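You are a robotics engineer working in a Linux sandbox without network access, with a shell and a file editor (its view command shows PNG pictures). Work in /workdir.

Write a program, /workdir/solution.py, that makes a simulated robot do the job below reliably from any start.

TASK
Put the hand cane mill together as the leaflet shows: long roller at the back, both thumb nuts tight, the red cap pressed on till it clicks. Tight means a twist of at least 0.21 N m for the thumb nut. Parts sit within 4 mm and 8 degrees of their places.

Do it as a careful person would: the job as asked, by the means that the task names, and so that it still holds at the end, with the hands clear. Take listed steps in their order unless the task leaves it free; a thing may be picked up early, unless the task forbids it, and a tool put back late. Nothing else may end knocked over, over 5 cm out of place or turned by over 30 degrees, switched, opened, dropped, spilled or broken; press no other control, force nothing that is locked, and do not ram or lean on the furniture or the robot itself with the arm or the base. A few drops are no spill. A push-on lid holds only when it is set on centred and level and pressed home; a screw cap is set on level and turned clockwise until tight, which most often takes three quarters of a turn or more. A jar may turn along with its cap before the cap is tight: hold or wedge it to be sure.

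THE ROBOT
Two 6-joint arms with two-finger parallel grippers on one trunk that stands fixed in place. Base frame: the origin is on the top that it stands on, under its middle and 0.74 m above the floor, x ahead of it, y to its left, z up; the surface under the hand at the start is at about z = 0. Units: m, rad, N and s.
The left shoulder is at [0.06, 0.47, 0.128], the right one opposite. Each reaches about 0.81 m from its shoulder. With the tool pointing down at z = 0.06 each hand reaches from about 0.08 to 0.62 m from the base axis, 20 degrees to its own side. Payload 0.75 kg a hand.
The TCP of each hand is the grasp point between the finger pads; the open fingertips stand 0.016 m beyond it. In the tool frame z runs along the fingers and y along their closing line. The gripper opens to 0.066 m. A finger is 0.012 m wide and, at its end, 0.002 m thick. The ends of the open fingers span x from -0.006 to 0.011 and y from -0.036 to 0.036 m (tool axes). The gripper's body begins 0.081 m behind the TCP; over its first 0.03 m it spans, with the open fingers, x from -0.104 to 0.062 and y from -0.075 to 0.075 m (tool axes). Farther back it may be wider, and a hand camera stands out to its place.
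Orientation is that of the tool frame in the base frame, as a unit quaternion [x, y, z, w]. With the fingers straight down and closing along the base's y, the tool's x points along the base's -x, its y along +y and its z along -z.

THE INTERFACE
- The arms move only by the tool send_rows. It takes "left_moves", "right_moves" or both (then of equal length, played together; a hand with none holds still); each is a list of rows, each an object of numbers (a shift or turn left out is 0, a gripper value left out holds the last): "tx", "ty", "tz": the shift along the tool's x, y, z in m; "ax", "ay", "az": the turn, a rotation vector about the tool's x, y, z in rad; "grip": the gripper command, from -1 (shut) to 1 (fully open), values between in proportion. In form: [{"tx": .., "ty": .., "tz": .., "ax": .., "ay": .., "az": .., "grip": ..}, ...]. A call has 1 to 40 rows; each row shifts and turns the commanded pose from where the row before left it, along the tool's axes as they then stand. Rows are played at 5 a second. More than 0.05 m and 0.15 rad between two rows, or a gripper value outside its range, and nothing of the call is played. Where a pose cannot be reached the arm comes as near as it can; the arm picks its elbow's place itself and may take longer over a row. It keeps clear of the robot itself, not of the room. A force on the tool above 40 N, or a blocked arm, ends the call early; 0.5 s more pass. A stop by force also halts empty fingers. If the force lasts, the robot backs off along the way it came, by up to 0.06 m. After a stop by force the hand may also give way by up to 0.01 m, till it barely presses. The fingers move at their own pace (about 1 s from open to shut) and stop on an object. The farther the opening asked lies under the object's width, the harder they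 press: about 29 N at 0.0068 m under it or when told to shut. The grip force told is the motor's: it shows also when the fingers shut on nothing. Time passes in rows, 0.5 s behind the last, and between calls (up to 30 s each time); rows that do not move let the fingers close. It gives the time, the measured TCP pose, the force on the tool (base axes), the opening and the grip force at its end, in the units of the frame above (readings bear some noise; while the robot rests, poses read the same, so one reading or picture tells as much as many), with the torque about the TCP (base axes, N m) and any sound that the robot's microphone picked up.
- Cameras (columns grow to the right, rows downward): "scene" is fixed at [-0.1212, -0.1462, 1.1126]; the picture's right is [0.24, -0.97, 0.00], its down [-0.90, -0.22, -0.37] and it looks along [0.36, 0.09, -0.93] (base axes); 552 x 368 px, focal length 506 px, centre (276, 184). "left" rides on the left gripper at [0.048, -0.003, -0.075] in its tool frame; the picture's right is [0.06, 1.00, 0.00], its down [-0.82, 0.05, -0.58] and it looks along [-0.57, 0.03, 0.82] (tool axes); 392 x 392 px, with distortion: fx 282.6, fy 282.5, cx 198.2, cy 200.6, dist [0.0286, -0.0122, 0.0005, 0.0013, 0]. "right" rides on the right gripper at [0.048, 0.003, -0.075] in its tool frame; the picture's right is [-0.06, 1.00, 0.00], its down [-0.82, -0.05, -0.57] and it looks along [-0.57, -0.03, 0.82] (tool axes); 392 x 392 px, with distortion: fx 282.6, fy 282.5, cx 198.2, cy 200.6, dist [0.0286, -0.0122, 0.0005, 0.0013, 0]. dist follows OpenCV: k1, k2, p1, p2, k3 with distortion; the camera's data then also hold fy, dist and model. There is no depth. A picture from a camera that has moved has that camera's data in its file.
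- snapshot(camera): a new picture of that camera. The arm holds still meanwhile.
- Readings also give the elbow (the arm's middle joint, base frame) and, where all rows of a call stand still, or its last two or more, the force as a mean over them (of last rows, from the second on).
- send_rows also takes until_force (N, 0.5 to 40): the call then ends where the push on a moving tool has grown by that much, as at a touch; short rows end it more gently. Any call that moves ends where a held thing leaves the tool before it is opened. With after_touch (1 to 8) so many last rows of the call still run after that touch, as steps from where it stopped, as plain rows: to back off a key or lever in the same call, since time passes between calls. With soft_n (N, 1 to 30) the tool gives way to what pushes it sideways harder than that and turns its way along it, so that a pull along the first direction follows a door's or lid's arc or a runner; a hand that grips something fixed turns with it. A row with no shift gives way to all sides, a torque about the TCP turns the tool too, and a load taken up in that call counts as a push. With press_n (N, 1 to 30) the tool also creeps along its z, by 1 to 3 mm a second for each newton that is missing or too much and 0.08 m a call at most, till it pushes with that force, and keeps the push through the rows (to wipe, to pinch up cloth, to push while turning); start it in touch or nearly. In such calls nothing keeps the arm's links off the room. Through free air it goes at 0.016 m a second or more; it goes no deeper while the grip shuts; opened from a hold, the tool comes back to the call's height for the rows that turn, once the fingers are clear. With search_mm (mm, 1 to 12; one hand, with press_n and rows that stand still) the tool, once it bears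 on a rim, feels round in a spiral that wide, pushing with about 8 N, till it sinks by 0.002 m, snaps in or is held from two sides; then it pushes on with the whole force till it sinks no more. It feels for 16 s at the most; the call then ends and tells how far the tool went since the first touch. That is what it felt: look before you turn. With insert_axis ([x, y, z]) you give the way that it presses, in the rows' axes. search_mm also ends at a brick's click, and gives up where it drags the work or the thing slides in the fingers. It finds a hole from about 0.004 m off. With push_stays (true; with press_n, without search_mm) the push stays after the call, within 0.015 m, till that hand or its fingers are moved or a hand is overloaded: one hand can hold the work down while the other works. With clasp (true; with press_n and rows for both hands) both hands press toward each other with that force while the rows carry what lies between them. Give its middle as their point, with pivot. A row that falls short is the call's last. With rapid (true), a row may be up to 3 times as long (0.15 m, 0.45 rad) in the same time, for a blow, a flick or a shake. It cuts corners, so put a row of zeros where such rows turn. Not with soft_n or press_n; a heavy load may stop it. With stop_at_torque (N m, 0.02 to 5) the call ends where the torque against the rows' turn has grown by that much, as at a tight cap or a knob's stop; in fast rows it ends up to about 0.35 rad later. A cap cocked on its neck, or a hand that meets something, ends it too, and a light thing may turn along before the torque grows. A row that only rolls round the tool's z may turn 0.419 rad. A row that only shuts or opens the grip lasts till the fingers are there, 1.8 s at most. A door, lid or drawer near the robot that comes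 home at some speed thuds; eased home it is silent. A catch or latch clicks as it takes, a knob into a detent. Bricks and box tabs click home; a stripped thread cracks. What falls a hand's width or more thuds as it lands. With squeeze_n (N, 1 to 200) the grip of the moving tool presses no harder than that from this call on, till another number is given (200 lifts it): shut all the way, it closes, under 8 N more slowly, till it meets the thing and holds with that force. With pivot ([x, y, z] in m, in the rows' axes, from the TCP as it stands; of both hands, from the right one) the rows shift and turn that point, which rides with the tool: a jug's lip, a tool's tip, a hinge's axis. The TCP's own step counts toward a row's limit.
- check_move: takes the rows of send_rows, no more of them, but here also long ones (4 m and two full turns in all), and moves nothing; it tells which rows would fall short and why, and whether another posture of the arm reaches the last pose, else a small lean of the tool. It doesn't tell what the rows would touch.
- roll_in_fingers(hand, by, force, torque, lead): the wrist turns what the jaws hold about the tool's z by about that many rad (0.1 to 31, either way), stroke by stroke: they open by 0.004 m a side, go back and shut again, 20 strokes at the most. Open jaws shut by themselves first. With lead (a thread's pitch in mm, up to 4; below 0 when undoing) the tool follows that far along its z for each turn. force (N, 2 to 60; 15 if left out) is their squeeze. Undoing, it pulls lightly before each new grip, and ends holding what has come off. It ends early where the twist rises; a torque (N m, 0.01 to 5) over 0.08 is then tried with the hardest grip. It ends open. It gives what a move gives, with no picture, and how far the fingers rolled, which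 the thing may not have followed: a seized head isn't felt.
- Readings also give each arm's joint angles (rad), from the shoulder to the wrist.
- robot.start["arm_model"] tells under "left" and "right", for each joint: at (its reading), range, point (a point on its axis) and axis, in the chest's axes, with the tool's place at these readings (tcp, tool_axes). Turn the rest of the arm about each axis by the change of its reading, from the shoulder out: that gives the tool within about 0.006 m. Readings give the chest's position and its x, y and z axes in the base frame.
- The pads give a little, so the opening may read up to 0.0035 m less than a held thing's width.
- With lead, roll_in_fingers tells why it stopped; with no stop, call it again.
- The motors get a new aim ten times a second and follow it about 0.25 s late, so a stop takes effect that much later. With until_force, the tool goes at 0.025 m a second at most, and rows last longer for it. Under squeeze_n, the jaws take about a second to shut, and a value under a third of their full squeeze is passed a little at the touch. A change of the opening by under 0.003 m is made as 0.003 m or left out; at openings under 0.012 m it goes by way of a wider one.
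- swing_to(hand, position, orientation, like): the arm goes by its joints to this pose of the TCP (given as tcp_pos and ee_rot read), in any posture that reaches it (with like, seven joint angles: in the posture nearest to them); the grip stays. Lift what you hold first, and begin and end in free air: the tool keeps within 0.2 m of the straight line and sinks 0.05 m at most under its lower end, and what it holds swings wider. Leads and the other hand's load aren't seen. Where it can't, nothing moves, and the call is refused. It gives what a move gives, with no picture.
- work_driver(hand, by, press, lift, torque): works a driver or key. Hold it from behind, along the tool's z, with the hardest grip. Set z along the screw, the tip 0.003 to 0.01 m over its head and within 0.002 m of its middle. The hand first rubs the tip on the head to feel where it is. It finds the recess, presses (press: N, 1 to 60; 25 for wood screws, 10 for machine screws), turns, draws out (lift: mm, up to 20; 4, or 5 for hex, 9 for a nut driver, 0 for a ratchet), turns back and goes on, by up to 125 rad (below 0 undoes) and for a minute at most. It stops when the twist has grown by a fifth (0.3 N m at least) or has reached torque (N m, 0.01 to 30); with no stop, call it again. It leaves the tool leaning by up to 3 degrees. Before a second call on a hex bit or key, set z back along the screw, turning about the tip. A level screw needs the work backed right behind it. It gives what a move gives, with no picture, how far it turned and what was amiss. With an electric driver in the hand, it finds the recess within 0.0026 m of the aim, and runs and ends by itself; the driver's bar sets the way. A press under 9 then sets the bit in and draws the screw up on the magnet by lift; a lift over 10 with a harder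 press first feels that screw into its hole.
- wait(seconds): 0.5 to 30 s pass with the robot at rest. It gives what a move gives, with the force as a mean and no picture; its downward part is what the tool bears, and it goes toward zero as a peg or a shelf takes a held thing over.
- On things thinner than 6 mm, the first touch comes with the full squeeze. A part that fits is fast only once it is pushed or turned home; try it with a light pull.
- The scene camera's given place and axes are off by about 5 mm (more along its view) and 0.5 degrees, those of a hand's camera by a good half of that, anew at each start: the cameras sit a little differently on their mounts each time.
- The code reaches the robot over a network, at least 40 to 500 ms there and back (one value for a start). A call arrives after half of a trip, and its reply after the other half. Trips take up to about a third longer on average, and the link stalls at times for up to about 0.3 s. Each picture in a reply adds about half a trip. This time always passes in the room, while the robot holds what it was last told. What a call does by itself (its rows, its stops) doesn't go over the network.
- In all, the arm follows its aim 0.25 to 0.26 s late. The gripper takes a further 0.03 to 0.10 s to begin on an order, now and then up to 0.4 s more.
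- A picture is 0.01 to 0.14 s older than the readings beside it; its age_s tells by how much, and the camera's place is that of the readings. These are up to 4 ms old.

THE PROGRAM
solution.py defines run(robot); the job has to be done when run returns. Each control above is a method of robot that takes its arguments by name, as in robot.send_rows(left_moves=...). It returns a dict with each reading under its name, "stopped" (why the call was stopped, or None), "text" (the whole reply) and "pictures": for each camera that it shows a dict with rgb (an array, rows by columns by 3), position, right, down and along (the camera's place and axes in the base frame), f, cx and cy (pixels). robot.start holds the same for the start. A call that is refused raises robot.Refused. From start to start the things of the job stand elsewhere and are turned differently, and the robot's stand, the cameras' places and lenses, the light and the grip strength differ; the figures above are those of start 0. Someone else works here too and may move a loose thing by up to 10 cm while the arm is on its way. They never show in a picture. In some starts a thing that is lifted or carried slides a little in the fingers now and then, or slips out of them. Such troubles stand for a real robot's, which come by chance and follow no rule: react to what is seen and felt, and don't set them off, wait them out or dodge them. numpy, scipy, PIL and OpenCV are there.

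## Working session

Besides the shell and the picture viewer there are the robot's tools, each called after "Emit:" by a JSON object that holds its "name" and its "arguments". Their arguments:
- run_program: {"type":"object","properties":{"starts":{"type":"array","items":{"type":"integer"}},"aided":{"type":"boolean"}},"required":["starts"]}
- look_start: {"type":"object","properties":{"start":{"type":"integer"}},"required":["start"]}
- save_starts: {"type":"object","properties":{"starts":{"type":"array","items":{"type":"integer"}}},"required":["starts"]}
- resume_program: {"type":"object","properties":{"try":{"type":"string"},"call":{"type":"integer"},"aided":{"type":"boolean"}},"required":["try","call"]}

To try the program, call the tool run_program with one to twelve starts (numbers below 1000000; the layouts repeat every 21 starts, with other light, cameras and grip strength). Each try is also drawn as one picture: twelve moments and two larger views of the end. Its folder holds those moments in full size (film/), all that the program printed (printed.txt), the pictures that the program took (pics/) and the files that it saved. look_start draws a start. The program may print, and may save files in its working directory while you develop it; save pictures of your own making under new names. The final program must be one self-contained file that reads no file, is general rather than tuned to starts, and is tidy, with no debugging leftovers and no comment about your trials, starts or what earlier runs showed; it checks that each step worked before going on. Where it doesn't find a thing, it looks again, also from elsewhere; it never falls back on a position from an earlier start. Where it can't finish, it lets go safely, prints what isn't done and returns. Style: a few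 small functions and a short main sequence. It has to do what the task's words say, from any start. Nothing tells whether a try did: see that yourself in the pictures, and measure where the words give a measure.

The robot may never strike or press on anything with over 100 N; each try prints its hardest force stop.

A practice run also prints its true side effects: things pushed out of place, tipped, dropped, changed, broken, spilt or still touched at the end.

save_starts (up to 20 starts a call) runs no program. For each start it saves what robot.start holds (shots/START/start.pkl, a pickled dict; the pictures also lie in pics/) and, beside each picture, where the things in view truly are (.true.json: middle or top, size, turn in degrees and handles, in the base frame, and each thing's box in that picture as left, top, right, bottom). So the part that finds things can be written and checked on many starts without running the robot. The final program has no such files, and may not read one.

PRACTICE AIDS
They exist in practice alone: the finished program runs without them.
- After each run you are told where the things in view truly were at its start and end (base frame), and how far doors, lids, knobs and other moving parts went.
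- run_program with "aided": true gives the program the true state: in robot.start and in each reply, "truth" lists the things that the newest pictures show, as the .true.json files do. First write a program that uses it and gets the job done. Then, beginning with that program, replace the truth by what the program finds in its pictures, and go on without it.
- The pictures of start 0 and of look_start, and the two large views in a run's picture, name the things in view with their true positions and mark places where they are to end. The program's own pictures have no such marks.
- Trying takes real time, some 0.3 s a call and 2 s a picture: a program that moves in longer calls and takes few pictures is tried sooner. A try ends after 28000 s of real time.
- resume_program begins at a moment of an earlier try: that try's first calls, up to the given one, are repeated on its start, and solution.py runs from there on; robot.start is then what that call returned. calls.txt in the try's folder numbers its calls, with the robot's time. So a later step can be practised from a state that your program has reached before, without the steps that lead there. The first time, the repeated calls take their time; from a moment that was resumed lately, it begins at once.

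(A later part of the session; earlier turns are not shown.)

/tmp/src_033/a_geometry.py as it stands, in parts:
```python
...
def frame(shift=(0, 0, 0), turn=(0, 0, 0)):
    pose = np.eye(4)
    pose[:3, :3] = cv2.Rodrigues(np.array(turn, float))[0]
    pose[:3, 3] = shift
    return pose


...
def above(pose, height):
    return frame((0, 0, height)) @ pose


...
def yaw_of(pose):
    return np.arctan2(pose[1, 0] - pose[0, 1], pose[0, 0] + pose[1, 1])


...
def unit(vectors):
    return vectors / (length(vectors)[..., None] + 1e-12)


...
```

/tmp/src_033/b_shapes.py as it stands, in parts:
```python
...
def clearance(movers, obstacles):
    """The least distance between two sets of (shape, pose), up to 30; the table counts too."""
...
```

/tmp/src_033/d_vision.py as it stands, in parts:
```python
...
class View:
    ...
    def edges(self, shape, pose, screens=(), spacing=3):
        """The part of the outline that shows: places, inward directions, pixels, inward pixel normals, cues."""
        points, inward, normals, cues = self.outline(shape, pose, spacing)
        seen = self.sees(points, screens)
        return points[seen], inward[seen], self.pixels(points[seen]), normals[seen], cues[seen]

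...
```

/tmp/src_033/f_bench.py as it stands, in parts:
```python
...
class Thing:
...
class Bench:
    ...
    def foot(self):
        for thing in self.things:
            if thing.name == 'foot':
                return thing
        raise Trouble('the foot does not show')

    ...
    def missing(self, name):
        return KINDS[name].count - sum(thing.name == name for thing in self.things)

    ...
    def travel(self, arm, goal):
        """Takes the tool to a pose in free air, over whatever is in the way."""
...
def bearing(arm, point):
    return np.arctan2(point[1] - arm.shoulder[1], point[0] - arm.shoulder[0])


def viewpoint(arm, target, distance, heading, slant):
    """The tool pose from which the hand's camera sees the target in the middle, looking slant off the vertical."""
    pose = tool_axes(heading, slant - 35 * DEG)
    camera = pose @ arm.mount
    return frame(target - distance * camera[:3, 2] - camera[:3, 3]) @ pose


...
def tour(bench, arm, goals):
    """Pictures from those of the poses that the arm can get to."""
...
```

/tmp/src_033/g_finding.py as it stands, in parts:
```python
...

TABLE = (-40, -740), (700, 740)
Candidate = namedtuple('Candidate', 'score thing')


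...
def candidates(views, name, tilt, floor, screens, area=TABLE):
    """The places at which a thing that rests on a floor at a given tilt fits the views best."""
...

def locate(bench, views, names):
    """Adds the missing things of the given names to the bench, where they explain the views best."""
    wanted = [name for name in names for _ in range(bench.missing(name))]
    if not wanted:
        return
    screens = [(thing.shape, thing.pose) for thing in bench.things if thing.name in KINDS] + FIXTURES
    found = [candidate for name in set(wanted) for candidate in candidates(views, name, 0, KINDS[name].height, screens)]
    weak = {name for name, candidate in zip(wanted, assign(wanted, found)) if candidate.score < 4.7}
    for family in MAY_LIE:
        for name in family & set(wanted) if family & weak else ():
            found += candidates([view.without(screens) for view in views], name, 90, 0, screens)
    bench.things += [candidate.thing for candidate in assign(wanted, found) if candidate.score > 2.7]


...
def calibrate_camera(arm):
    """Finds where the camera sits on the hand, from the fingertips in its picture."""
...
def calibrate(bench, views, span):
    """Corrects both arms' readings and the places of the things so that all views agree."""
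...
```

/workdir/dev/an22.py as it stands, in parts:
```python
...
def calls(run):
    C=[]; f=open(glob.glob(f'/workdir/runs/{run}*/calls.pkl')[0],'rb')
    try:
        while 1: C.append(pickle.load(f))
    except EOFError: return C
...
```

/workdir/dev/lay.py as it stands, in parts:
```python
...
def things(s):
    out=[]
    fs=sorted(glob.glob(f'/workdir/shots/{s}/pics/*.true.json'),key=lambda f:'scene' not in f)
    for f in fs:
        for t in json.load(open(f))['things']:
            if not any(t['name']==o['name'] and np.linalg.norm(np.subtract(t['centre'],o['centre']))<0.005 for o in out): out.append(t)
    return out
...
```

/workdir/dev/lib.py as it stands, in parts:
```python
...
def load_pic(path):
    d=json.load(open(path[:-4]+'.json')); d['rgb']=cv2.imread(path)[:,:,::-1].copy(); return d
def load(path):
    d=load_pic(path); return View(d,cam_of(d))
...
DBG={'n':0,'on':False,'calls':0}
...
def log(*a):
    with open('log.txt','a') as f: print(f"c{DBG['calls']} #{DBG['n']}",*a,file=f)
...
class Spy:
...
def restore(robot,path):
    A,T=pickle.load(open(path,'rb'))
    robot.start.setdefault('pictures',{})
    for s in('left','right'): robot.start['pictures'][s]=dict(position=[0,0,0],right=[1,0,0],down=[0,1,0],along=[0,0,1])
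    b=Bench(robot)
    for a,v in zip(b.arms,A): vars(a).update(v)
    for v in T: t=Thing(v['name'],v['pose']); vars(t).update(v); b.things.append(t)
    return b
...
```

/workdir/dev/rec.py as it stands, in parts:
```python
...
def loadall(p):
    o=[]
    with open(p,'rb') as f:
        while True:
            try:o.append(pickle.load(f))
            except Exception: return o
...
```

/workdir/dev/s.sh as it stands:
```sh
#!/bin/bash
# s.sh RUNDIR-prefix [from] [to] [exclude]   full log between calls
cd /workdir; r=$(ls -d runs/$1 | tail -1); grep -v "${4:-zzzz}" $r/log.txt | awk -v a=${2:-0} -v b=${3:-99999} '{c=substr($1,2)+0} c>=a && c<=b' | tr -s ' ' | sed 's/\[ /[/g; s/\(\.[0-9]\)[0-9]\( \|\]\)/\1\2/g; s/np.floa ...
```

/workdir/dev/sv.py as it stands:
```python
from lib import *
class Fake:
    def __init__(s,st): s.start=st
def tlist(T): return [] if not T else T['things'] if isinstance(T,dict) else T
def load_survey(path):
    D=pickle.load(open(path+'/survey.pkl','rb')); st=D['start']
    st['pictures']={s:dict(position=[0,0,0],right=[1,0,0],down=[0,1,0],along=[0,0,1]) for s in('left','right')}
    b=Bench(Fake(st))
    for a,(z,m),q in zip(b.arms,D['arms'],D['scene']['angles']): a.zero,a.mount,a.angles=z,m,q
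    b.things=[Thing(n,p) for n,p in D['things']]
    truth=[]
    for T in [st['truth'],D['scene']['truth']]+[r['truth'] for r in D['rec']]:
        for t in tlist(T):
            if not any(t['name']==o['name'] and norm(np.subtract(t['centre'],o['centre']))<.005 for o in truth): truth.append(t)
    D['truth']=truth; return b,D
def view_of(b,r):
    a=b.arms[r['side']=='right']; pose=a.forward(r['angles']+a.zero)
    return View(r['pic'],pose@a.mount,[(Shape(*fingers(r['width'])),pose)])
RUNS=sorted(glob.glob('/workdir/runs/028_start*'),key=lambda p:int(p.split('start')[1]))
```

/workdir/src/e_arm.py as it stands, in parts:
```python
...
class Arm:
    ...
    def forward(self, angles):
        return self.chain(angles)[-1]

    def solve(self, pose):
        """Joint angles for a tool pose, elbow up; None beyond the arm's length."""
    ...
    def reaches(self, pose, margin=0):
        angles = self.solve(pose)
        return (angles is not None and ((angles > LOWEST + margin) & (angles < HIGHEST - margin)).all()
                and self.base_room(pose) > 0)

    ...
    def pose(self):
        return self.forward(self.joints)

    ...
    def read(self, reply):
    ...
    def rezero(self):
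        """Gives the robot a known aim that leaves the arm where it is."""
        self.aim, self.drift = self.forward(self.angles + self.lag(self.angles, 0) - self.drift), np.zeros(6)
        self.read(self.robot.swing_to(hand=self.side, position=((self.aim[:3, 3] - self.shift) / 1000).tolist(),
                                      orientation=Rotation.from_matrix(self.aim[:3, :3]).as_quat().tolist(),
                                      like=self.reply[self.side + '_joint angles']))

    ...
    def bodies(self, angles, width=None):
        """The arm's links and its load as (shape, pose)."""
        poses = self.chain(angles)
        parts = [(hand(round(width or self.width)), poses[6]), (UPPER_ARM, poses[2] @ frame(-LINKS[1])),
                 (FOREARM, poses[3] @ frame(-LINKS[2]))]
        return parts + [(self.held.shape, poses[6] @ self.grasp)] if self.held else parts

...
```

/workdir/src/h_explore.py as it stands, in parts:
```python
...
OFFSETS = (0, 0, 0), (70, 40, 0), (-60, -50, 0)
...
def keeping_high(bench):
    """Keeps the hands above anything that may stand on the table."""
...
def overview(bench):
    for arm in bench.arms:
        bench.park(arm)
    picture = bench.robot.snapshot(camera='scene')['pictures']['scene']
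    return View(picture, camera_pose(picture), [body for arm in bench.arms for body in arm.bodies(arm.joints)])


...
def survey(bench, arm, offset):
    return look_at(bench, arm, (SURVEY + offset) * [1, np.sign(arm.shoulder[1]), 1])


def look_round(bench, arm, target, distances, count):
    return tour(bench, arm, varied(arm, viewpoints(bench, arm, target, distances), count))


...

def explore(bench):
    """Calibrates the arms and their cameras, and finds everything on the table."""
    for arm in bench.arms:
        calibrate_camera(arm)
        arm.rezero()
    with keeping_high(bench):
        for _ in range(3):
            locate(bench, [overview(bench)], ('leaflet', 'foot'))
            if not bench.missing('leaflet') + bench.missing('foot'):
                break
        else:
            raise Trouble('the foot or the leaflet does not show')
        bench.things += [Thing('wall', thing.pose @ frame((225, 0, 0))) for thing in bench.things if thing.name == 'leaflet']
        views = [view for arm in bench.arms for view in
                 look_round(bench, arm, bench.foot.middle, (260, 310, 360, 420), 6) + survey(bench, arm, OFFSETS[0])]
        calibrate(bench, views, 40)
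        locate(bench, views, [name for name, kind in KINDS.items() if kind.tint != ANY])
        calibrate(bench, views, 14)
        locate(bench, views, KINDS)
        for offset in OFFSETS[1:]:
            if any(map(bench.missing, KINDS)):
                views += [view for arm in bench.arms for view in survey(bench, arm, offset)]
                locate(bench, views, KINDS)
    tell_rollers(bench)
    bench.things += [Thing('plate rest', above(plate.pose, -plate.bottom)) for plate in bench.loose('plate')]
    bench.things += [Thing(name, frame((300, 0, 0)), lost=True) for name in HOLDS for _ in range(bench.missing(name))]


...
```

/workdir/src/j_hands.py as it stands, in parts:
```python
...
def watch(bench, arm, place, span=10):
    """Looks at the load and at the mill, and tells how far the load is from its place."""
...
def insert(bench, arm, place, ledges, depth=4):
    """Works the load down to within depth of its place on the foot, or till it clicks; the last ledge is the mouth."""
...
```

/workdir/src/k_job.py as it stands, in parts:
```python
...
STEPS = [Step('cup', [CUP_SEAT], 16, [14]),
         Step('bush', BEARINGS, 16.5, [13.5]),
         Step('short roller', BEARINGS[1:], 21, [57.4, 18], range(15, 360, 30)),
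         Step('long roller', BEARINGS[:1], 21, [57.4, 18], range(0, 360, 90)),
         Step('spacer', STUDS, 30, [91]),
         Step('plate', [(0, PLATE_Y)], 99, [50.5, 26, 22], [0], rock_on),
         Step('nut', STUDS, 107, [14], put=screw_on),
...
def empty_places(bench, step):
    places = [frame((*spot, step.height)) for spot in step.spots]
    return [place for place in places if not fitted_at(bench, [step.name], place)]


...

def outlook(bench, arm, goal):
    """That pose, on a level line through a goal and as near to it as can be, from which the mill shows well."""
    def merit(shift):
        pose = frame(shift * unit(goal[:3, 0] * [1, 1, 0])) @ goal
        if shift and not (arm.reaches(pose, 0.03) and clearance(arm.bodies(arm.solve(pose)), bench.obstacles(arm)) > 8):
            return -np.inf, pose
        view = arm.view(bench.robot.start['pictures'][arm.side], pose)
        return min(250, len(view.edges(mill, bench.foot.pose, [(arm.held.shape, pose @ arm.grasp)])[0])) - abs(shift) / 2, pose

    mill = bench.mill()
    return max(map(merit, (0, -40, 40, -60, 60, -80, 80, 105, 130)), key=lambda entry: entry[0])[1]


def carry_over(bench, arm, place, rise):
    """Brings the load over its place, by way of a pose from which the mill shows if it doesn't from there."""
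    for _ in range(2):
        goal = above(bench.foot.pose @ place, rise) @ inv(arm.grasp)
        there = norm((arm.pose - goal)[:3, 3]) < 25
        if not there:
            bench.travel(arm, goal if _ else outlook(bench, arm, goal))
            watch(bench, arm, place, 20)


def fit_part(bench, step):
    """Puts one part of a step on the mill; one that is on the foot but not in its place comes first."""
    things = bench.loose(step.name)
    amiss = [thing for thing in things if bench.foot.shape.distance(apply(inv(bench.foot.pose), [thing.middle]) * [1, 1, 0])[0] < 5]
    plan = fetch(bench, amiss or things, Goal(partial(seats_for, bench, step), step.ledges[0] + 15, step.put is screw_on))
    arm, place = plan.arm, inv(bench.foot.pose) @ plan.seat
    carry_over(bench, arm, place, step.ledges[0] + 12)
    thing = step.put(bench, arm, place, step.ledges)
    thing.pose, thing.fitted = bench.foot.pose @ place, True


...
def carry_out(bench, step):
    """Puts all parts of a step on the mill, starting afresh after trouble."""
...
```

View /tmp/a.png

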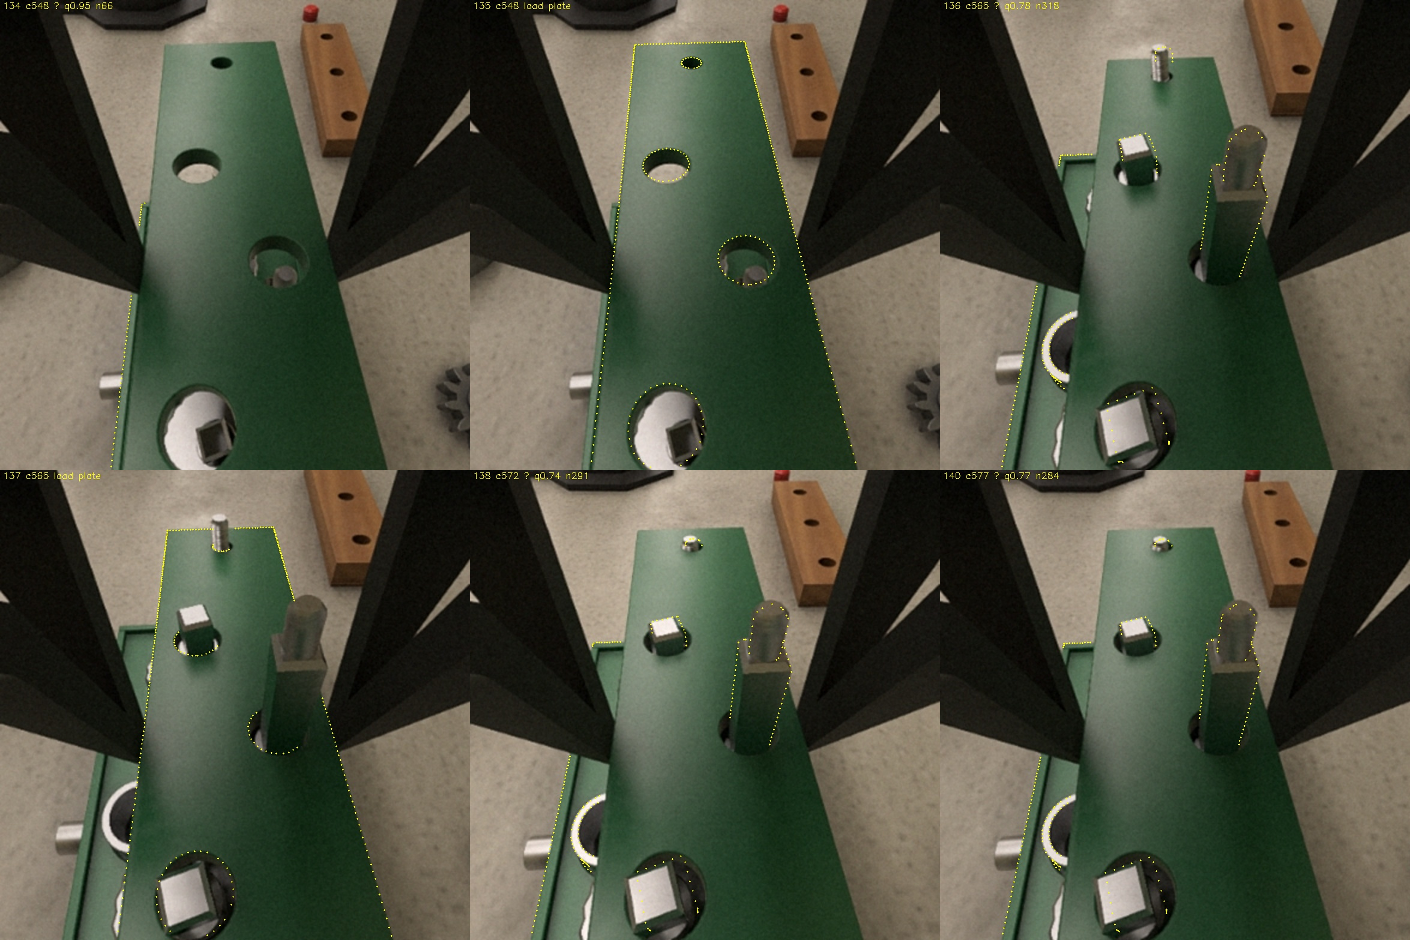

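```bash
cd /workdir; cat > dev/ed.py <<'E'
def sub(f,a,b,n=1):
    p='/workdir/src/'+f; s=open(p).read(); assert s.count(a)>=1,(f,a); open(p,'w').write(s.replace(a,b) if n==0 else s.replace(a,b,n))
def between(f,a,b,new):
    p='/workdir/src/'+f; s=open(p).read(); i=s.index(a); j=s.index(b,i); open(p,'w').write(s[:i]+new+s[j:])
E
cd dev; python3 - <<'E'
from ed import *
between('k_job.py','def outlook','def fit_part','''def outlook(bench, arm, goal):
    """The pose, level with a goal and as near to it as can be, from which the mill shows well past the load."""
    back, mill, obstacles = unit(goal[:3, 0] * [1, 1, 0]), bench.mill(), bench.obstacles(arm)

    def merit(pose):
        if pose is not goal and not (arm.reaches(pose, 0.03) and clearance(arm.bodies(arm.solve(pose)), obstacles) > 8):
            return -np.inf
        view = arm.view(bench.robot.start['pictures'][arm.side], pose)
        return min(250, len(view.edges(mill, bench.foot.pose, [(arm.held.shape, pose @ arm.grasp)])[0])) - norm(pose - goal)

    shifts = [*np.outer((-70, -40, 40, 70, 100, 130), back), *np.outer((-70, -45, 45, 70), np.cross(back, (0, 0, 1)))]
    return max([goal] + [frame(shift) @ goal for shift in shifts], key=merit)


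def carry_over(bench, arm, place, rise):
    """Brings the load over its place, by way of a pose from which the mill shows if it doesn't from there."""
    goal = above(bench.foot.pose @ place, rise) @ inv(arm.grasp)
    stop = outlook(bench, arm, goal)
    if stop is not goal:
        log('OUTLOOK', (stop - goal)[:2, 3])
        bench.travel(arm, stop)
        watch(bench, arm, place, 20)
    bench.travel(arm, above(bench.foot.pose @ place, rise) @ inv(arm.grasp))
    watch(bench, arm, place, 20)


''')
sub('k_job.py',"[50.5, 26, 22], [0], rock_on","[62, 50.5, 26, 22], [0], rock_on")
sub('g_finding.py',"def locate(bench, views, names):","def locate(bench, views, names, area=TABLE):")
sub('g_finding.py',"KINDS[name].height, screens)]","KINDS[name].height, screens, area)]")
sub('g_finding.py',"TABLE = (-40, -740), (700, 740)\n","TABLE = (-40, -740), (700, 740)\nFAR_SIDE = (520, -400), (690, 400)\n")
between('h_explore.py','def explore(bench)','        locate(bench, views, [name for','''def find_foot(bench, whole):
    """Finds the foot roughly: in the fixed camera's picture, or else in single pictures of the hands' cameras."""
    locate(bench, [whole], ['foot'])
    for offset in OFFSETS:
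        if bench.missing('foot'):
            views = [view for arm in bench.arms for view in survey(bench, arm, offset)]
            found = [candidate for view in views for candidate in candidates([view], 'foot', 0, 0, FIXTURES) if candidate.score > 5]
            if found:
                bench.things.append(max(found, key=lambda candidate: candidate.score).thing)
                calibrate(bench, views, 55)


def look_ahead(bench, arm):
    """A picture of the table's far side."""
    target = np.r_[np.mean(FAR_SIDE, 0), 110]
    return tour(bench, arm, [viewpoint(arm, target, 490, bearing(arm, target), 1.1)])


def explore(bench):
    """Calibrates the arms and their cameras, and finds everything on the table."""
    for arm in bench.arms:
        calibrate_camera(arm)
        arm.rezero()
    with keeping_high(bench):
        whole = overview(bench)
        find_foot(bench, whole)
        views = [view for arm in bench.arms for view in look_ahead(bench, arm)
                 + look_round(bench, arm, bench.foot.middle, (260, 310, 360, 420), 6) + survey(bench, arm, OFFSETS[0])]
        calibrate(bench, views, 40)
        locate(bench, [whole, *views], ['leaflet'], FAR_SIDE)
        bench.things += [Thing('wall', thing.pose @ frame((225, 0, 0))) for thing in bench.things if thing.name == 'leaflet']
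        log('LEAFLET', [(thing.pose[:2, 3], yaw_of(thing.pose) / DEG) for thing in bench.things if thing.name == 'leaflet'])
''')
E
cat > exp_plate.py <<'E'
import sys; sys.path.insert(0,'/workdir/dev')
from lib import *
import lib
def resume(robot,pattern='/workdir/runs/*/state/*.pkl'):
    want=open('/workdir/dev/resume.txt').read().split()
    def miss(f):
        A,_=pickle.load(open(f,'rb')); e=0
        for side,v in zip(('left','right'),A):
            a=Arm.__new__(Arm); vars(a).update(v); e+=norm(a.forward(a.angles)[:3,3]-a.shift-np.array(robot.start[side+'_tcp_pos'])*1000)
        return e
    f=min(['/workdir/runs/'+w for w in want],key=miss); log('RESUME',f,miss(f)); d=f.split('/state')[0]
    b=restore(robot,f)
    robot.start['pictures']={s:load_pic(d+f'/pics/000_{s}.png') for s in('left','right')}
    return b
def main(robot,names):
    b=resume(robot)
    for step in STEPS:
        if step.name in names and empty_places(b,step): carry_out(b,step)
def run(robot):
    try: main(Spy(robot),open('/workdir/dev/steps.txt').read().strip().split(','))
    except Exception:
        import traceback; log('CRASH',traceback.format_exc())
    log('END',DBG.get('time'))
E
echo "032_start22/state/533.pkl 032_start29/state/689.pkl 032_start31/state/700.pkl" > resume.txt; echo plate > steps.txt
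cd ..; printf "import sys; sys.path.insert(0,'/workdir/dev')\nfrom exp_plate import run\n" > solution.py; sed -n 528,538p runs/032_start22/calls.txt | cut -c1-120; grep -c . runs/032_start22/calls.txt; cd dev; python3 - <<'E'
from rec import *
for r,n in((22,533),(29,689),(31,700)):
    C=loadall(f'/workdir/runs/032_start{r}/calls.pkl'); t=[c[2]['time_s'] for c in C[:n] if 'time_s' in c[2]][-1]
    L=open(f'/workdir/runs/032_start{r}/calls.txt').read().split('\n'); print(r,t,[c[0] for c in C[n-3:n+1]]); print('\n'.join(l[:90] for l in L[n-3:n+9]))
E
cat dry5.py | head -40
```

```text
528 1350.8 s send_rows
529 1352.8 s send_rows
530 1353.3 s snapshot
531 1356.2 s send_rows
532 1361.2 s send_rows
533 1361.7 s snapshot
534 1363.6 s send_rows
535 1372.2 s send_rows
536 1372.6 s snapshot
537 1374.0 s send_rows
538 1377.2 s send_rows
684
22 1361.2 ['send_rows', 'send_rows', 'snapshot', 'send_rows']
531 1356.2 s send_rows
532 1361.2 s send_rows
533 1361.7 s snapshot
534 1363.6 s send_rows
535 1372.2 s send_rows
536 1372.6 s snapshot
537 1374.0 s send_rows
538 1377.2 s send_rows
539 1377.8 s snapshot
540 1380.9 s send_rows
541 1381.3 s snapshot
542 1383.5 s send_rows
29 1417.4 ['send_rows', 'send_rows', 'snapshot', 'send_rows']
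687 1413.9 s send_rows
688 1417.4 s send_rows
689 1417.5 s snapshot
690 1418.9 s send_rows
691 1427.5 s send_rows
692 1427.7 s snapshot
693 1428.6 s send_rows
694 1431.4 s send_rows
695 1431.5 s snapshot
696 1434.2 s send_rows
697 1434.4 s snapshot
698 1435.9 s send_rows
31 1336.0 ['send_rows', 'send_rows', 'snapshot', 'send_rows']
698 1332.5 s send_rows
699 1336.0 s send_rows
700 1336.0 s snapshot
701 1343.9 s send_rows
702 1344.7 s send_rows
703 1352.2 s send_rows
704 1352.2 s snapshot
705 1353.2 s send_rows
706 1356.0 s send_rows
707 1356.0 s snapshot
708 1358.7 s send_rows
709 1358.8 s snapshot
"""fallen parts, one per run: python3 dry5.py first last"""
import dry
from dry import *
CASES=[(n,t) for n,T in FALLEN.items() for t in T[1:]]
def case(k):
    rng=np.random.default_rng(k); name,tilt=CASES[k%len(CASES)]; i=int(rng.choice([0,2,3,4,5,6,7,8,9,10,11]))
    def carry(b,st):
        if st.name!=name:
            if STEPS.index(next(s for s in STEPS if s.name==st.name))<[s.name for s in STEPS].index(name):
                for t,p in zip(b.loose(st.name),lib.empty_places(b,st)): t.pose=next(lib.seats_for(b,st,t)); t.fitted=True
            return
        for t,p in list(zip(b.loose(st.name),lib.empty_places(b,st)))[1:]: t.pose=b.foot.pose@p; t.fitted=True
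        t=b.loose(name)[0]
        for _ in range(500):
            u=rng.uniform(); spot=np.r_[(u*t.middle+(1-u)*b.foot.middle)[:2]+rng.normal(0,50,2),0]
            P=resting(t.shape,spin(rng.uniform(0,6.28))@frame(turn=(0,tilt*DEG,0)),spot)
            if clearance([(t.shape,above(P,10))],b.standing(t)+FIXTURES)>3: break
        t.pose=P; lib.log('TROUBLE',f'<{k} L{i} {name} {tilt} {spot[:2].round()}>')
        lib.fit_part(b,st)
    lib.carry_out=carry
    dry(i)
for k in range(int(sys.argv[1]),int(sys.argv[2]),int(sys.argv[3]) if len(sys.argv)>3 else 1): case(k)
```

```bash
cd /workdir/dev; cat dry.py
```

```text
from sv import *
import lib
class Kin:
    class Refused(Exception): pass
    def __init__(s,st): s.start=st
def dry(i):
    b,D=load_survey(RUNS[i]); b.robot=Kin(None); things,_=pickle.load(open(RUNS[i]+'/found.pkl','rb'))
    b.things=[Thing(n,p@spin(-np.pi/2) if n=='crank' and OLD else p) for n,p in things]
    b.things+=[Thing('wall',t.pose@frame((225,0,0))) for t in b.things if t.name=='leaflet']
    T=[truth_pose(t) for t in D['truth']]
    for t in b.things:
        c=[P for n,P in T if n==t.name and P is not None and norm(P[:3,3]-t.pose[:3,3])<15]
        if c and not t.lying and t.name!='foot': t.pose=frame(t.pose[:3,3])@spin(yaw_of(c[0]))
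    out=[]
    def log(*a):
        if a[0]=='PLAN': out.append(f'{a[1][:2]}:{a[2][0]}{a[3]:.0f}/{a[5]}')
        if a[0] in('SHIFT','TROUBLE'): out.append(f'[{a[0]} {a[1]}]')
    lib.log=log; lib.checkpoint=lambda b:0; lib.complete=lambda *a:None
    def follow(self,path,pace=30,free=True):
        for q in path:
            if not self.reaches(self.forward(q),-0.05): out.append('UNREACH')
        self.angles=path[-1]-self.zero; self.aim=self.forward(self.angles)
    def grip(self,w,newtons=200): self.width=max(w,self.held.hold.width-2) if self.held else w
    Arm.follow=follow; Arm.grip=grip; Arm.look=lambda s:None
    for a in b.arms: a.force=0
    lib.sight=lambda bench,arm,thing,span,sigma:setattr(thing,'pose',above(thing.pose,-thing.bottom) if thing.bottom<0 else thing.pose)
    lib.check_load=lambda *a:True; lib.check_mill=lambda *a:None; lib.refit=lambda v,s,g,*a:Fit(g,1,100)
    def put(bench,arm,place,ledges):
        arm.move(bench.foot.pose@place@inv(arm.grasp))
        if arm.held.name=='nut': out.append('R%.1f'%np.diff(lib.wrist_range(bench,arm))[0])
        t=lib.let_go(arm)
        if t.name=='cap':
            t0=time.time(); arm,P=lib.plan_press(bench,t,apply(t.pose,(0,0,19))); bench.park(bench.other(arm)); arm.grip(0); bench.travel(arm,above(P,20)); out.append('P%.0f/%.1fs'%(180-tilt_of(P)/DEG,time.time()-t0))
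        return t
    t0=time.time()
    try:
        for st in STEPS: lib.screw_on=put if st.name=="nut" else None; lib.carry_out(b,st._replace(put=put))
    except (Trouble,Lost,AttributeError) as e: out.append("FAILED "+str(e))
    lib.withdraw(b)
    print(RUNS[i].split('_')[-1],' '.join(out),round(time.time()-t0),flush=True)
OLD=True
if __name__=='__main__':
    for i in map(int,sys.argv[1:]): dry(i)
```

Emit:
{"name": "resume_program", "arguments": {"try": "032_start22", "call": 532, "aided": true}}

```text
start 22: the program ran to its end; ended at 1492 s after 72 calls; force stops 0; side effects: none; picture: runs/037_start22/film.png
truly, at the start (base frame, m): mill foot middle [0.212, -0.112, 0.061], turned -84.0 degrees; bush middle [0.397, -0.045, 0.011], turned 10.0 degrees; long roller middle [0.461, 0.248, 0.022], turned -90.0 degrees; drive gear middle [0.302, -0.479, 0.012], turned 140.0 degrees; bush middle [0.182, 0.156, 0.011], turned -172.0 degrees; short roller middle [0.442, 0.331, 0.052], turned -112.0 degrees; gear middle [0.384, -0.121, 0.008], turned -29.0 degrees; bush middle [0.264, 0.073, 0.011], turned 95.0 degrees; short roller middle [0.224, 0.205, 0.022], turned -91.0 degrees; gear middle [0.306, -0.666, 0.008], turned 79.0 degrees; spacer middle [0.148, 0.266, 0.034], turned 138.0 degrees; spacer middle [0.423, 0.023, 0.034], turned 89.0 degrees; strainer cup middle [0.07, 0.056, 0.015], turned -153.0 degrees; bearing plate middle [0.435, -0.409, 0.018], turned -95.0 degrees; crank middle [0.122, -0.61, 0.032], turned 62.0 degrees; thumb nut middle [0.187, -0.366, 0.008], turned -159.0 degrees
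truly, at the end (base frame, m): mill foot middle [0.212, -0.112, 0.061], turned -84.0 degrees; bush middle [0.223, -0.15, 0.028], turned 30.0 degrees; long roller middle [0.243, -0.109, 0.091], turned -174.0 degrees; drive gear middle [0.302, -0.479, 0.012], turned 140.0 degrees; short roller middle [0.216, -0.072, 0.073], turned -159.0 degrees; gear middle [0.384, -0.121, 0.008], turned -29.0 degrees; short roller middle [0.223, -0.151, 0.073], turned -69.0 degrees; gear middle [0.306, -0.666, 0.008], turned 79.0 degrees; spacer middle [0.242, -0.214, 0.064], turned 86.0 degrees; strainer cup middle [0.187, -0.114, 0.031], turned -121.0 degrees; bearing plate middle [0.231, -0.109, 0.103], turned -84.0 degrees; crank middle [0.122, -0.61, 0.032], turned 62.0 degrees; thumb nut middle [0.187, -0.366, 0.008], turned -159.0 degrees; thumb nut middle [0.121, -0.318, 0.008], turned -16.0 degrees; crank cap middle [0.323, 0.406, 0.009], turned 166.0 degrees; roller block middle [0.334, 0.224, 0.013], turned -88.0 degrees
```

```bash
cd /workdir; W=150 dev/s.sh 037_start22 0 999 'ROBOT'
```

```text
c0 #0 RESUME /workdir/runs/032_start22/state/533.pkl 3.146418830220705
c0 #0 ===== plate t0 cpu1
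c0 #0 PLAN plate right 10.0 lean 0 [435.4 -408.0 18. ]
c3 #0 SIGHT plate 0.9 367 [0.8 0.6 -2.7]
c6 #1 SIGHT plate 0.9 474 [-0.0 0.1 -0.3]
c8 #2 SIGHT plate 0.9 544 [0.2 0.1 0.0]
c9 #3 miss [-0.0 0.8 0.2 -0.1 0.0 0.0]
c12 #3 LOAD plate 0.9 [-0.3 -0.0 0.2 0.0 0.1 -0.0] 53.6
c12 #4 OUTLOOK [44.7 4.3]
c14 #5 MILL 0.7 314 [-0.5 -0.2 -0.8 0.4 0.3 0.3]
c14 #5 LOAD plate 0.7 [0.0 0.0 -0.1 -0.2 0.0 0. ] 53.6
c14 #6 SEEN [0.7 43.2 73.4 -0.9 -0.6 -0.4]
c16 #7 MILL 0.9 59 [0.1 -0.0 -0.0 0.0 -0.0 -0.1]
c16 #7 LOAD plate 0.7 [-0.0 -0. 0.0 0.0 -0.0 0. ] 53.6
c16 #8 SEEN [0.8 -0.2 73.1 0.2 -0.1 0.0]
c17 #8 at [-0.2 -0.5 69.6] F [0. 1.1 -0.3] strain 0 0 T(1 11 172) t0
c18 #8 at [0.0 -0.2 64.3] F [-0.1 0.9 -0.2] strain 0.0 0 T(-0 11 167) t0
c19 #8 at [0.3 0.8 61.8] F [-0.5 0.4 -0.3] strain -1.4 -1.4 T(-1 12 164) t0
c20 #8 at [-0.3 -0.8 60.0] F [0.2 -0.5 -3. ] strain -3.2 -2.1 T(1 11 163) t1
c21 #8 at [0.0 0.1 58.4] F [-0.4 -0.8 -1.4] strain -3.1 -2.6 T(-0 11 161) t1
c22 #8 at [0.3 0.6 53.6] F [1.5 1. -0.3] strain 0.0 0 T(-1 12 156) t0
c23 #8 at [0.0 -0.2 51.4] F [0.5 2. -1.6] strain -1.6 -1.1 T(-0 11 154) t0
c24 #8 at [0.0 -0.5 51.1] F [0.3 1.5 -0.3] strain -0.3 -0.3 T(1 11 153) t1
c25 #8 at [0.3 0.1 50.7] F [-0.8 0.4 0.1] strain 0.6 0.4 T(0 12 153) t0
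c26 #8 at [-0.2 0.6 50.3] F [0. 0.7 -1.5] strain 0.6 1.1 T(-1 11 153) t0
c27 #8 at [-0.1 -0.5 48.2] F [-1.5 -1.5 -3.2] strain -1.1 0.1 T(-0 11 151) t0
c28 #8 at [0.0 -0.1 47.8] F [0.5 1. -1. ] strain 0.5 0.8 T(0 12 150) t0
c29 #8 at [-0.3 0.8 47.2] F [0. -0.8 -1.3] strain 0.9 1.3 T(-1 11 150) t0
c30 #8 at [0.2 -0.3 45.5] F [-0.6 -1.4 -2.7] strain -0.3 0.7 T(-0 11 148) t0
c31 #8 at [0.2 -0.0 38.5] F [0.3 0.2 -0.4] strain 0.0 0 T(-0 11 141) t0
c32 #8 at [0.1 -0.0 28.5] F [-0.7 -0.8 -1.5] strain 0.0 0 T(-0 11 131) t0
c33 #8 at [0.1 0.0 27.3] F [-0.2 1.3 -0.5] strain 0.3 -0.1 T(-0 11 130) t0
c34 #8 at [-0.7 0.4 26.9] F [-0.3 -0.2 -1.1] strain 0.8 0.6 T(-0 11 129) t1
c36 #9 MILL 0.9 179 [-0.3 -0.0 -0.4 -0.5 -0.0 -0.0]
c36 #9 LOAD plate 0.7 [0.0 0.0 -0.0 0.0 0.0 0.0] 53.6
c36 #10 SEEN [1.7 0.1 26.1 0.8 -0.3 -0.1]
c36 #10 at [0.5 -1.6 26.1] F [0.7 -0.4 -1.2] strain 0 0 T(1 13 128) t0
c37 #10 at [-0.5 -0.7 24.2] F [1.1 2.1 -0.5] strain 0.0 0 T(0 12 126) t0
c38 #10 at [-0.4 -0.4 23.9] F [-1.1 -1. -1.4] strain 0.4 0.8 T(0 12 125) t0
c39 #10 at [-0.4 0.7 23.1] F [-0.6 -0.9 1.8] strain 2.0 1.1 T(-1 12 125) t0
c40 #10 at [-0.4 0.6 22.7] F [-0.4 -0.7 5.9] strain 4.4 1.8 T(-1 12 125) t0
c41 #10 stirred 1.2
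c41 #10 at [-0.7 -0.2 21.4] F [0.4 0.4 -0.9] strain 0.3 0.5 T(-0 11 123) t0
c42 #10 at [-0.3 0.4 20.1 ] F [0.7 0.4 0.3] strain 0.6 0.3 T(-1 12 122) t0
c43 #10 at [-0.3 0.4 19.8 ] F [0.1 0.1 -0.1] strain 1.2 1.1 T(-1 12 122) t0
c44 #10 at [-0.2 0.4 18.5 ] F [-0.3 0.3 0.1] strain 1.1 0.9 T(-1 12 120) t0
c45 #10 at [-0.3 0.4 17.8 ] F [0.1 0.2 -1.9] strain 0.7 1.3 T(-1 12 120) t0
c46 #10 at [-0.3 0.4 16.1] F [-0.1 0.6 -0.8] strain 1.8 1.9 T(-1 12 118) t0
c47 #10 at [-0.3 0.3 15.2] F [-0.9 -2.3 0.5] strain 2.5 2.1 T(-1 12 117) t0
c48 #10 at [-0.4 0.5 13.4] F [-0.4 -0.3 -0.6] strain 1.3 1.4 T(-1 12 115) t0
c49 #10 at [-0.5 0.6 12.7] F [-0.5 0. -0.2] strain 1.9 1.8 T(-1 12 114) t0
c50 #10 at [-0.2 0.2 12.0] F [-0.2 -0.4 -0.1] strain 2.3 2.2 T(-1 12 114) t0
c51 #10 at [-0.2 0.3 11.6] F [-0.3 -0.4 5.7] strain 5.4 2.9 T(-1 12 113) t0
c52 #11 MILL 0.8 293 [0.1 -0.0 0.1 -0.1 -0. 0.0]
c52 #11 LOAD plate 0.7 [0.0 -0.0 0.0 -0.0 0.5 0.0] 53.6
c52 #12 SEEN [-0.3 -0.5 11.5 0.9 0.0 0.0]
c52 #12 PECK plate [0. 0.] IN [-0.4 0.3 11.5] T(-1 12 113) t0
c52 #12 ROCK 0 0 [([-39.4, 0.2, 73.0], 285, 0), ([39.8, -2.1, 73.0], 15, 0)] [([0.3, 23.1, 91.0], 270, 0)]
c53 #12 at [-1.0 0.4 15.0] F [-2. -3.5 -4.6] strain 0 0 T(-1 11 117) t1
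c54 #12 at [-1.0 0.3 12.9] F [0.1 0.6 -0.3] strain 0.0 0 T(-1 11 115) t1
c55 #12 at [-1.4 0.4 12.2] F [0.2 0.1 0. ] strain 0.5 0.4 T(-1 11 114) t1
c56 #12 at [-1.3 0.4 11.9] F [-0.9 -0.8 4.8] strain 3.2 1.2 T(-1 11 114) t1
c57 #12 stirred 1.2
c57 #12 at [-1.2 -1.1 10.7] F [0. 1.5 -0.6] strain -0.1 0.0 T(1 11 113) t1
c58 #12 at [-1.4 -0.9 9.9] F [-1. -1.7 -0.2] strain 0.3 0.3 T(-0 11 112) t1
c59 #12 at [-1.4 -0.5 9.5] F [-0.7 -1.2 0.2] strain 1.2 1.0 T(-0 11 111) t1
c60 #12 at [-1.3 0.0 7.4] F [-0.6 -0.1 -0.2] strain 0.0 -0.0 T(-0 11 109) t1
c61 #12 at [-1.3 -0.2 6.5] F [0.7 0.8 -0.2] strain 0.2 0.2 T(-0 11 108) t1
c62 #12 at [-1.4 -0.3 5.6] F [0.5 -0.2 -0.4] strain 0.4 0.4 T(-0 11 108) t1
c63 #12 at [-1.2 -0.1 4.8] F [0.2 0. -0.2] strain 0.7 0.7 T(-0 11 107) t1
c64 #12 at [-1.2 -0.1 4.3] F [0.1 0.4 -0.6] strain 1.2 1.3 T(-0 11 106) t1
c65 #12 at [-1.4 -0.0 3.3] F [0.1 -0.7 0.3] strain 1.6 1.4 T(-0 11 105) t1
c66 #12 at [-1.3 0.1 2.5] F [-0.1 -0.9 0.5] strain 2.0 1.7 T(-1 11 104) t1
c67 #12 at [-1.2 0.3 2.2] F [-0.4 -2.2 3. ] strain 3.8 2.5 T(-1 11 104) t1
c68 #12 at [-1.2 0.1 1.0] F [0.5 -0.2 7.1] strain 5.3 2.4 T(-1 11 103) t1
c69 #13 MILL 0.7 496 [-0.0 0.0 0.4 0.1 0.1 -0.1]
c69 #13 LOAD plate 0.7 [0.5 -0.0 0.0 0.0 -0.5 -0.0] 53.6
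c69 #14 SEEN [0.0 -1.0 0.5 -0.3 0.1 -0.0]
c72 #15 MILL 0.7 553 [-0.1 0. 0.0 0.1 0.1 0.0]
c72 #16 RESULT plate 0.6 [-0.1 -1.0 -0.1 0.3 0.2 -0.1] [([-1.0, 11.2, 103.0], 0, 0)]
c72 #16 END 1491.4
```

Emit:
{"name": "resume_program", "arguments": {"try": "032_start29", "call": 688, "aided": true}}

```text
start 29: the program ran to its end; ended at 1509 s after 61 calls; force stops 0; side effects: none; picture: runs/038_start29/film.png
truly, at the start (base frame, m): mill foot middle [0.223, -0.118, 0.061], turned -83.0 degrees; bush middle [0.493, 0.149, 0.011], turned 32.0 degrees; long roller middle [0.387, 0.179, 0.077], turned -90.0 degrees; drive gear middle [0.209, -0.337, 0.012], turned 172.0 degrees; bush middle [0.424, -0.083, 0.011], turned 100.0 degrees; short roller middle [0.329, 0.356, 0.052], turned -88.0 degrees; gear middle [0.358, -0.265, 0.008], turned -177.0 degrees; bush middle [0.257, 0.176, 0.011], turned 35.0 degrees; short roller middle [0.277, 0.092, 0.022], turned 90.0 degrees; gear middle [0.315, -0.521, 0.008], turned 10.0 degrees; spacer middle [0.378, -0.027, 0.034], turned 60.0 degrees; spacer middle [0.351, -0.1, 0.034], turned 105.0 degrees; strainer cup middle [0.262, 0.321, 0.015], turned -31.0 degrees; bearing plate middle [0.417, -0.441, 0.018], turned -92.0 degrees; crank middle [0.196, -0.495, 0.032], turned 79.0 degrees; thumb nut middle [0.28, -0.361, 0.008], turned 0.0 degrees
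truly, at the end (base frame, m): mill foot middle [0.223, -0.118, 0.061], turned -83.0 degrees; bush middle [0.226, -0.077, 0.028], turned -7.0 degrees; long roller middle [0.255, -0.114, 0.091], turned -173.0 degrees; drive gear middle [0.209, -0.337, 0.012], turned 172.0 degrees; bush middle [0.236, -0.156, 0.028], turned 173.0 degrees; short roller middle [0.226, -0.077, 0.073], turned -159.0 degrees; short roller middle [0.236, -0.157, 0.073], turned 112.0 degrees; gear middle [0.315, -0.521, 0.008], turned 10.0 degrees; spacer middle [0.23, -0.011, 0.064], turned 75.0 degrees; spacer middle [0.254, -0.22, 0.064], turned 107.0 degrees; strainer cup middle [0.2, -0.121, 0.031], turned -46.0 degrees; bearing plate middle [0.243, -0.115, 0.107], turned -83.0 degrees; crank middle [0.196, -0.495, 0.032], turned 79.0 degrees; thumb nut middle [0.28, -0.361, 0.008], turned 0.0 degrees; crank cap middle [0.201, 0.3, 0.009], turned -99.0 degrees; roller block middle [0.384, 0.179, 0.013], turned -90.0 degrees
```

Emit:
{"name": "resume_program", "arguments": {"try": "032_start31", "call": 699, "aided": true}}

```text
start 31: the program ran to its end; ended at 1498 s after 95 calls; force stops 0; side effects: none; picture: runs/039_start31/film.png
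truly, at the start (base frame, m): mill foot middle [0.209, 0.06, 0.061], turned -87.0 degrees; bush middle [0.334, 0.152, 0.011], turned -72.0 degrees; long roller middle [0.51, 0.429, 0.022], turned -110.0 degrees; drive gear middle [0.115, -0.242, 0.012], turned -118.0 degrees; bush middle [0.415, 0.089, 0.011], turned 112.0 degrees; short roller middle [0.616, 0.449, 0.022], turned -93.0 degrees; gear middle [0.384, 0.013, 0.008], turned -66.0 degrees; bush middle [0.289, 0.275, 0.011], turned -82.0 degrees; short roller middle [0.42, 0.247, 0.052], turned -13.0 degrees; gear middle [0.379, -0.383, 0.008], turned -30.0 degrees; spacer middle [0.275, 0.443, 0.034], turned 9.0 degrees; spacer middle [0.182, 0.29, 0.034], turned 165.0 degrees; strainer cup middle [0.053, 0.29, 0.015], turned 94.0 degrees; bearing plate middle [0.403, -0.204, 0.018], turned -89.0 degrees; crank middle [0.206, -0.367, 0.032], turned 145.0 degrees; thumb nut middle [0.254, -0.153, 0.008], turned -51.0 degrees
truly, at the end (base frame, m): mill foot middle [0.209, 0.06, 0.061], turned -87.0 degrees; bush middle [0.214, 0.099, 0.028], turned -101.0 degrees; long roller middle [0.24, 0.063, 0.091], turned -177.0 degrees; drive gear middle [0.115, -0.242, 0.012], turned -118.0 degrees; bush middle [0.24, 0.062, 0.028], turned 106.0 degrees; short roller middle [0.214, 0.1, 0.073], turned -162.0 degrees; gear middle [0.384, 0.013, 0.008], turned -66.0 degrees; bush middle [0.218, 0.02, 0.028], turned -118.0 degrees; short roller middle [0.218, 0.02, 0.073], turned -72.0 degrees; gear middle [0.379, -0.383, 0.008], turned -30.0 degrees; spacer middle [0.233, -0.045, 0.064], turned -65.0 degrees; strainer cup middle [0.183, 0.058, 0.031], turned 159.0 degrees; bearing plate middle [0.229,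 0.061, 0.107], turned -87.0 degrees; thumb nut middle [0.254, -0.153, 0.008], turned -51.0 degrees; thumb nut middle [0.134, -0.168, 0.008], turned -42.0 degrees; crank cap middle [0.206, 0.527, 0.009], turned 117.0 degrees
```

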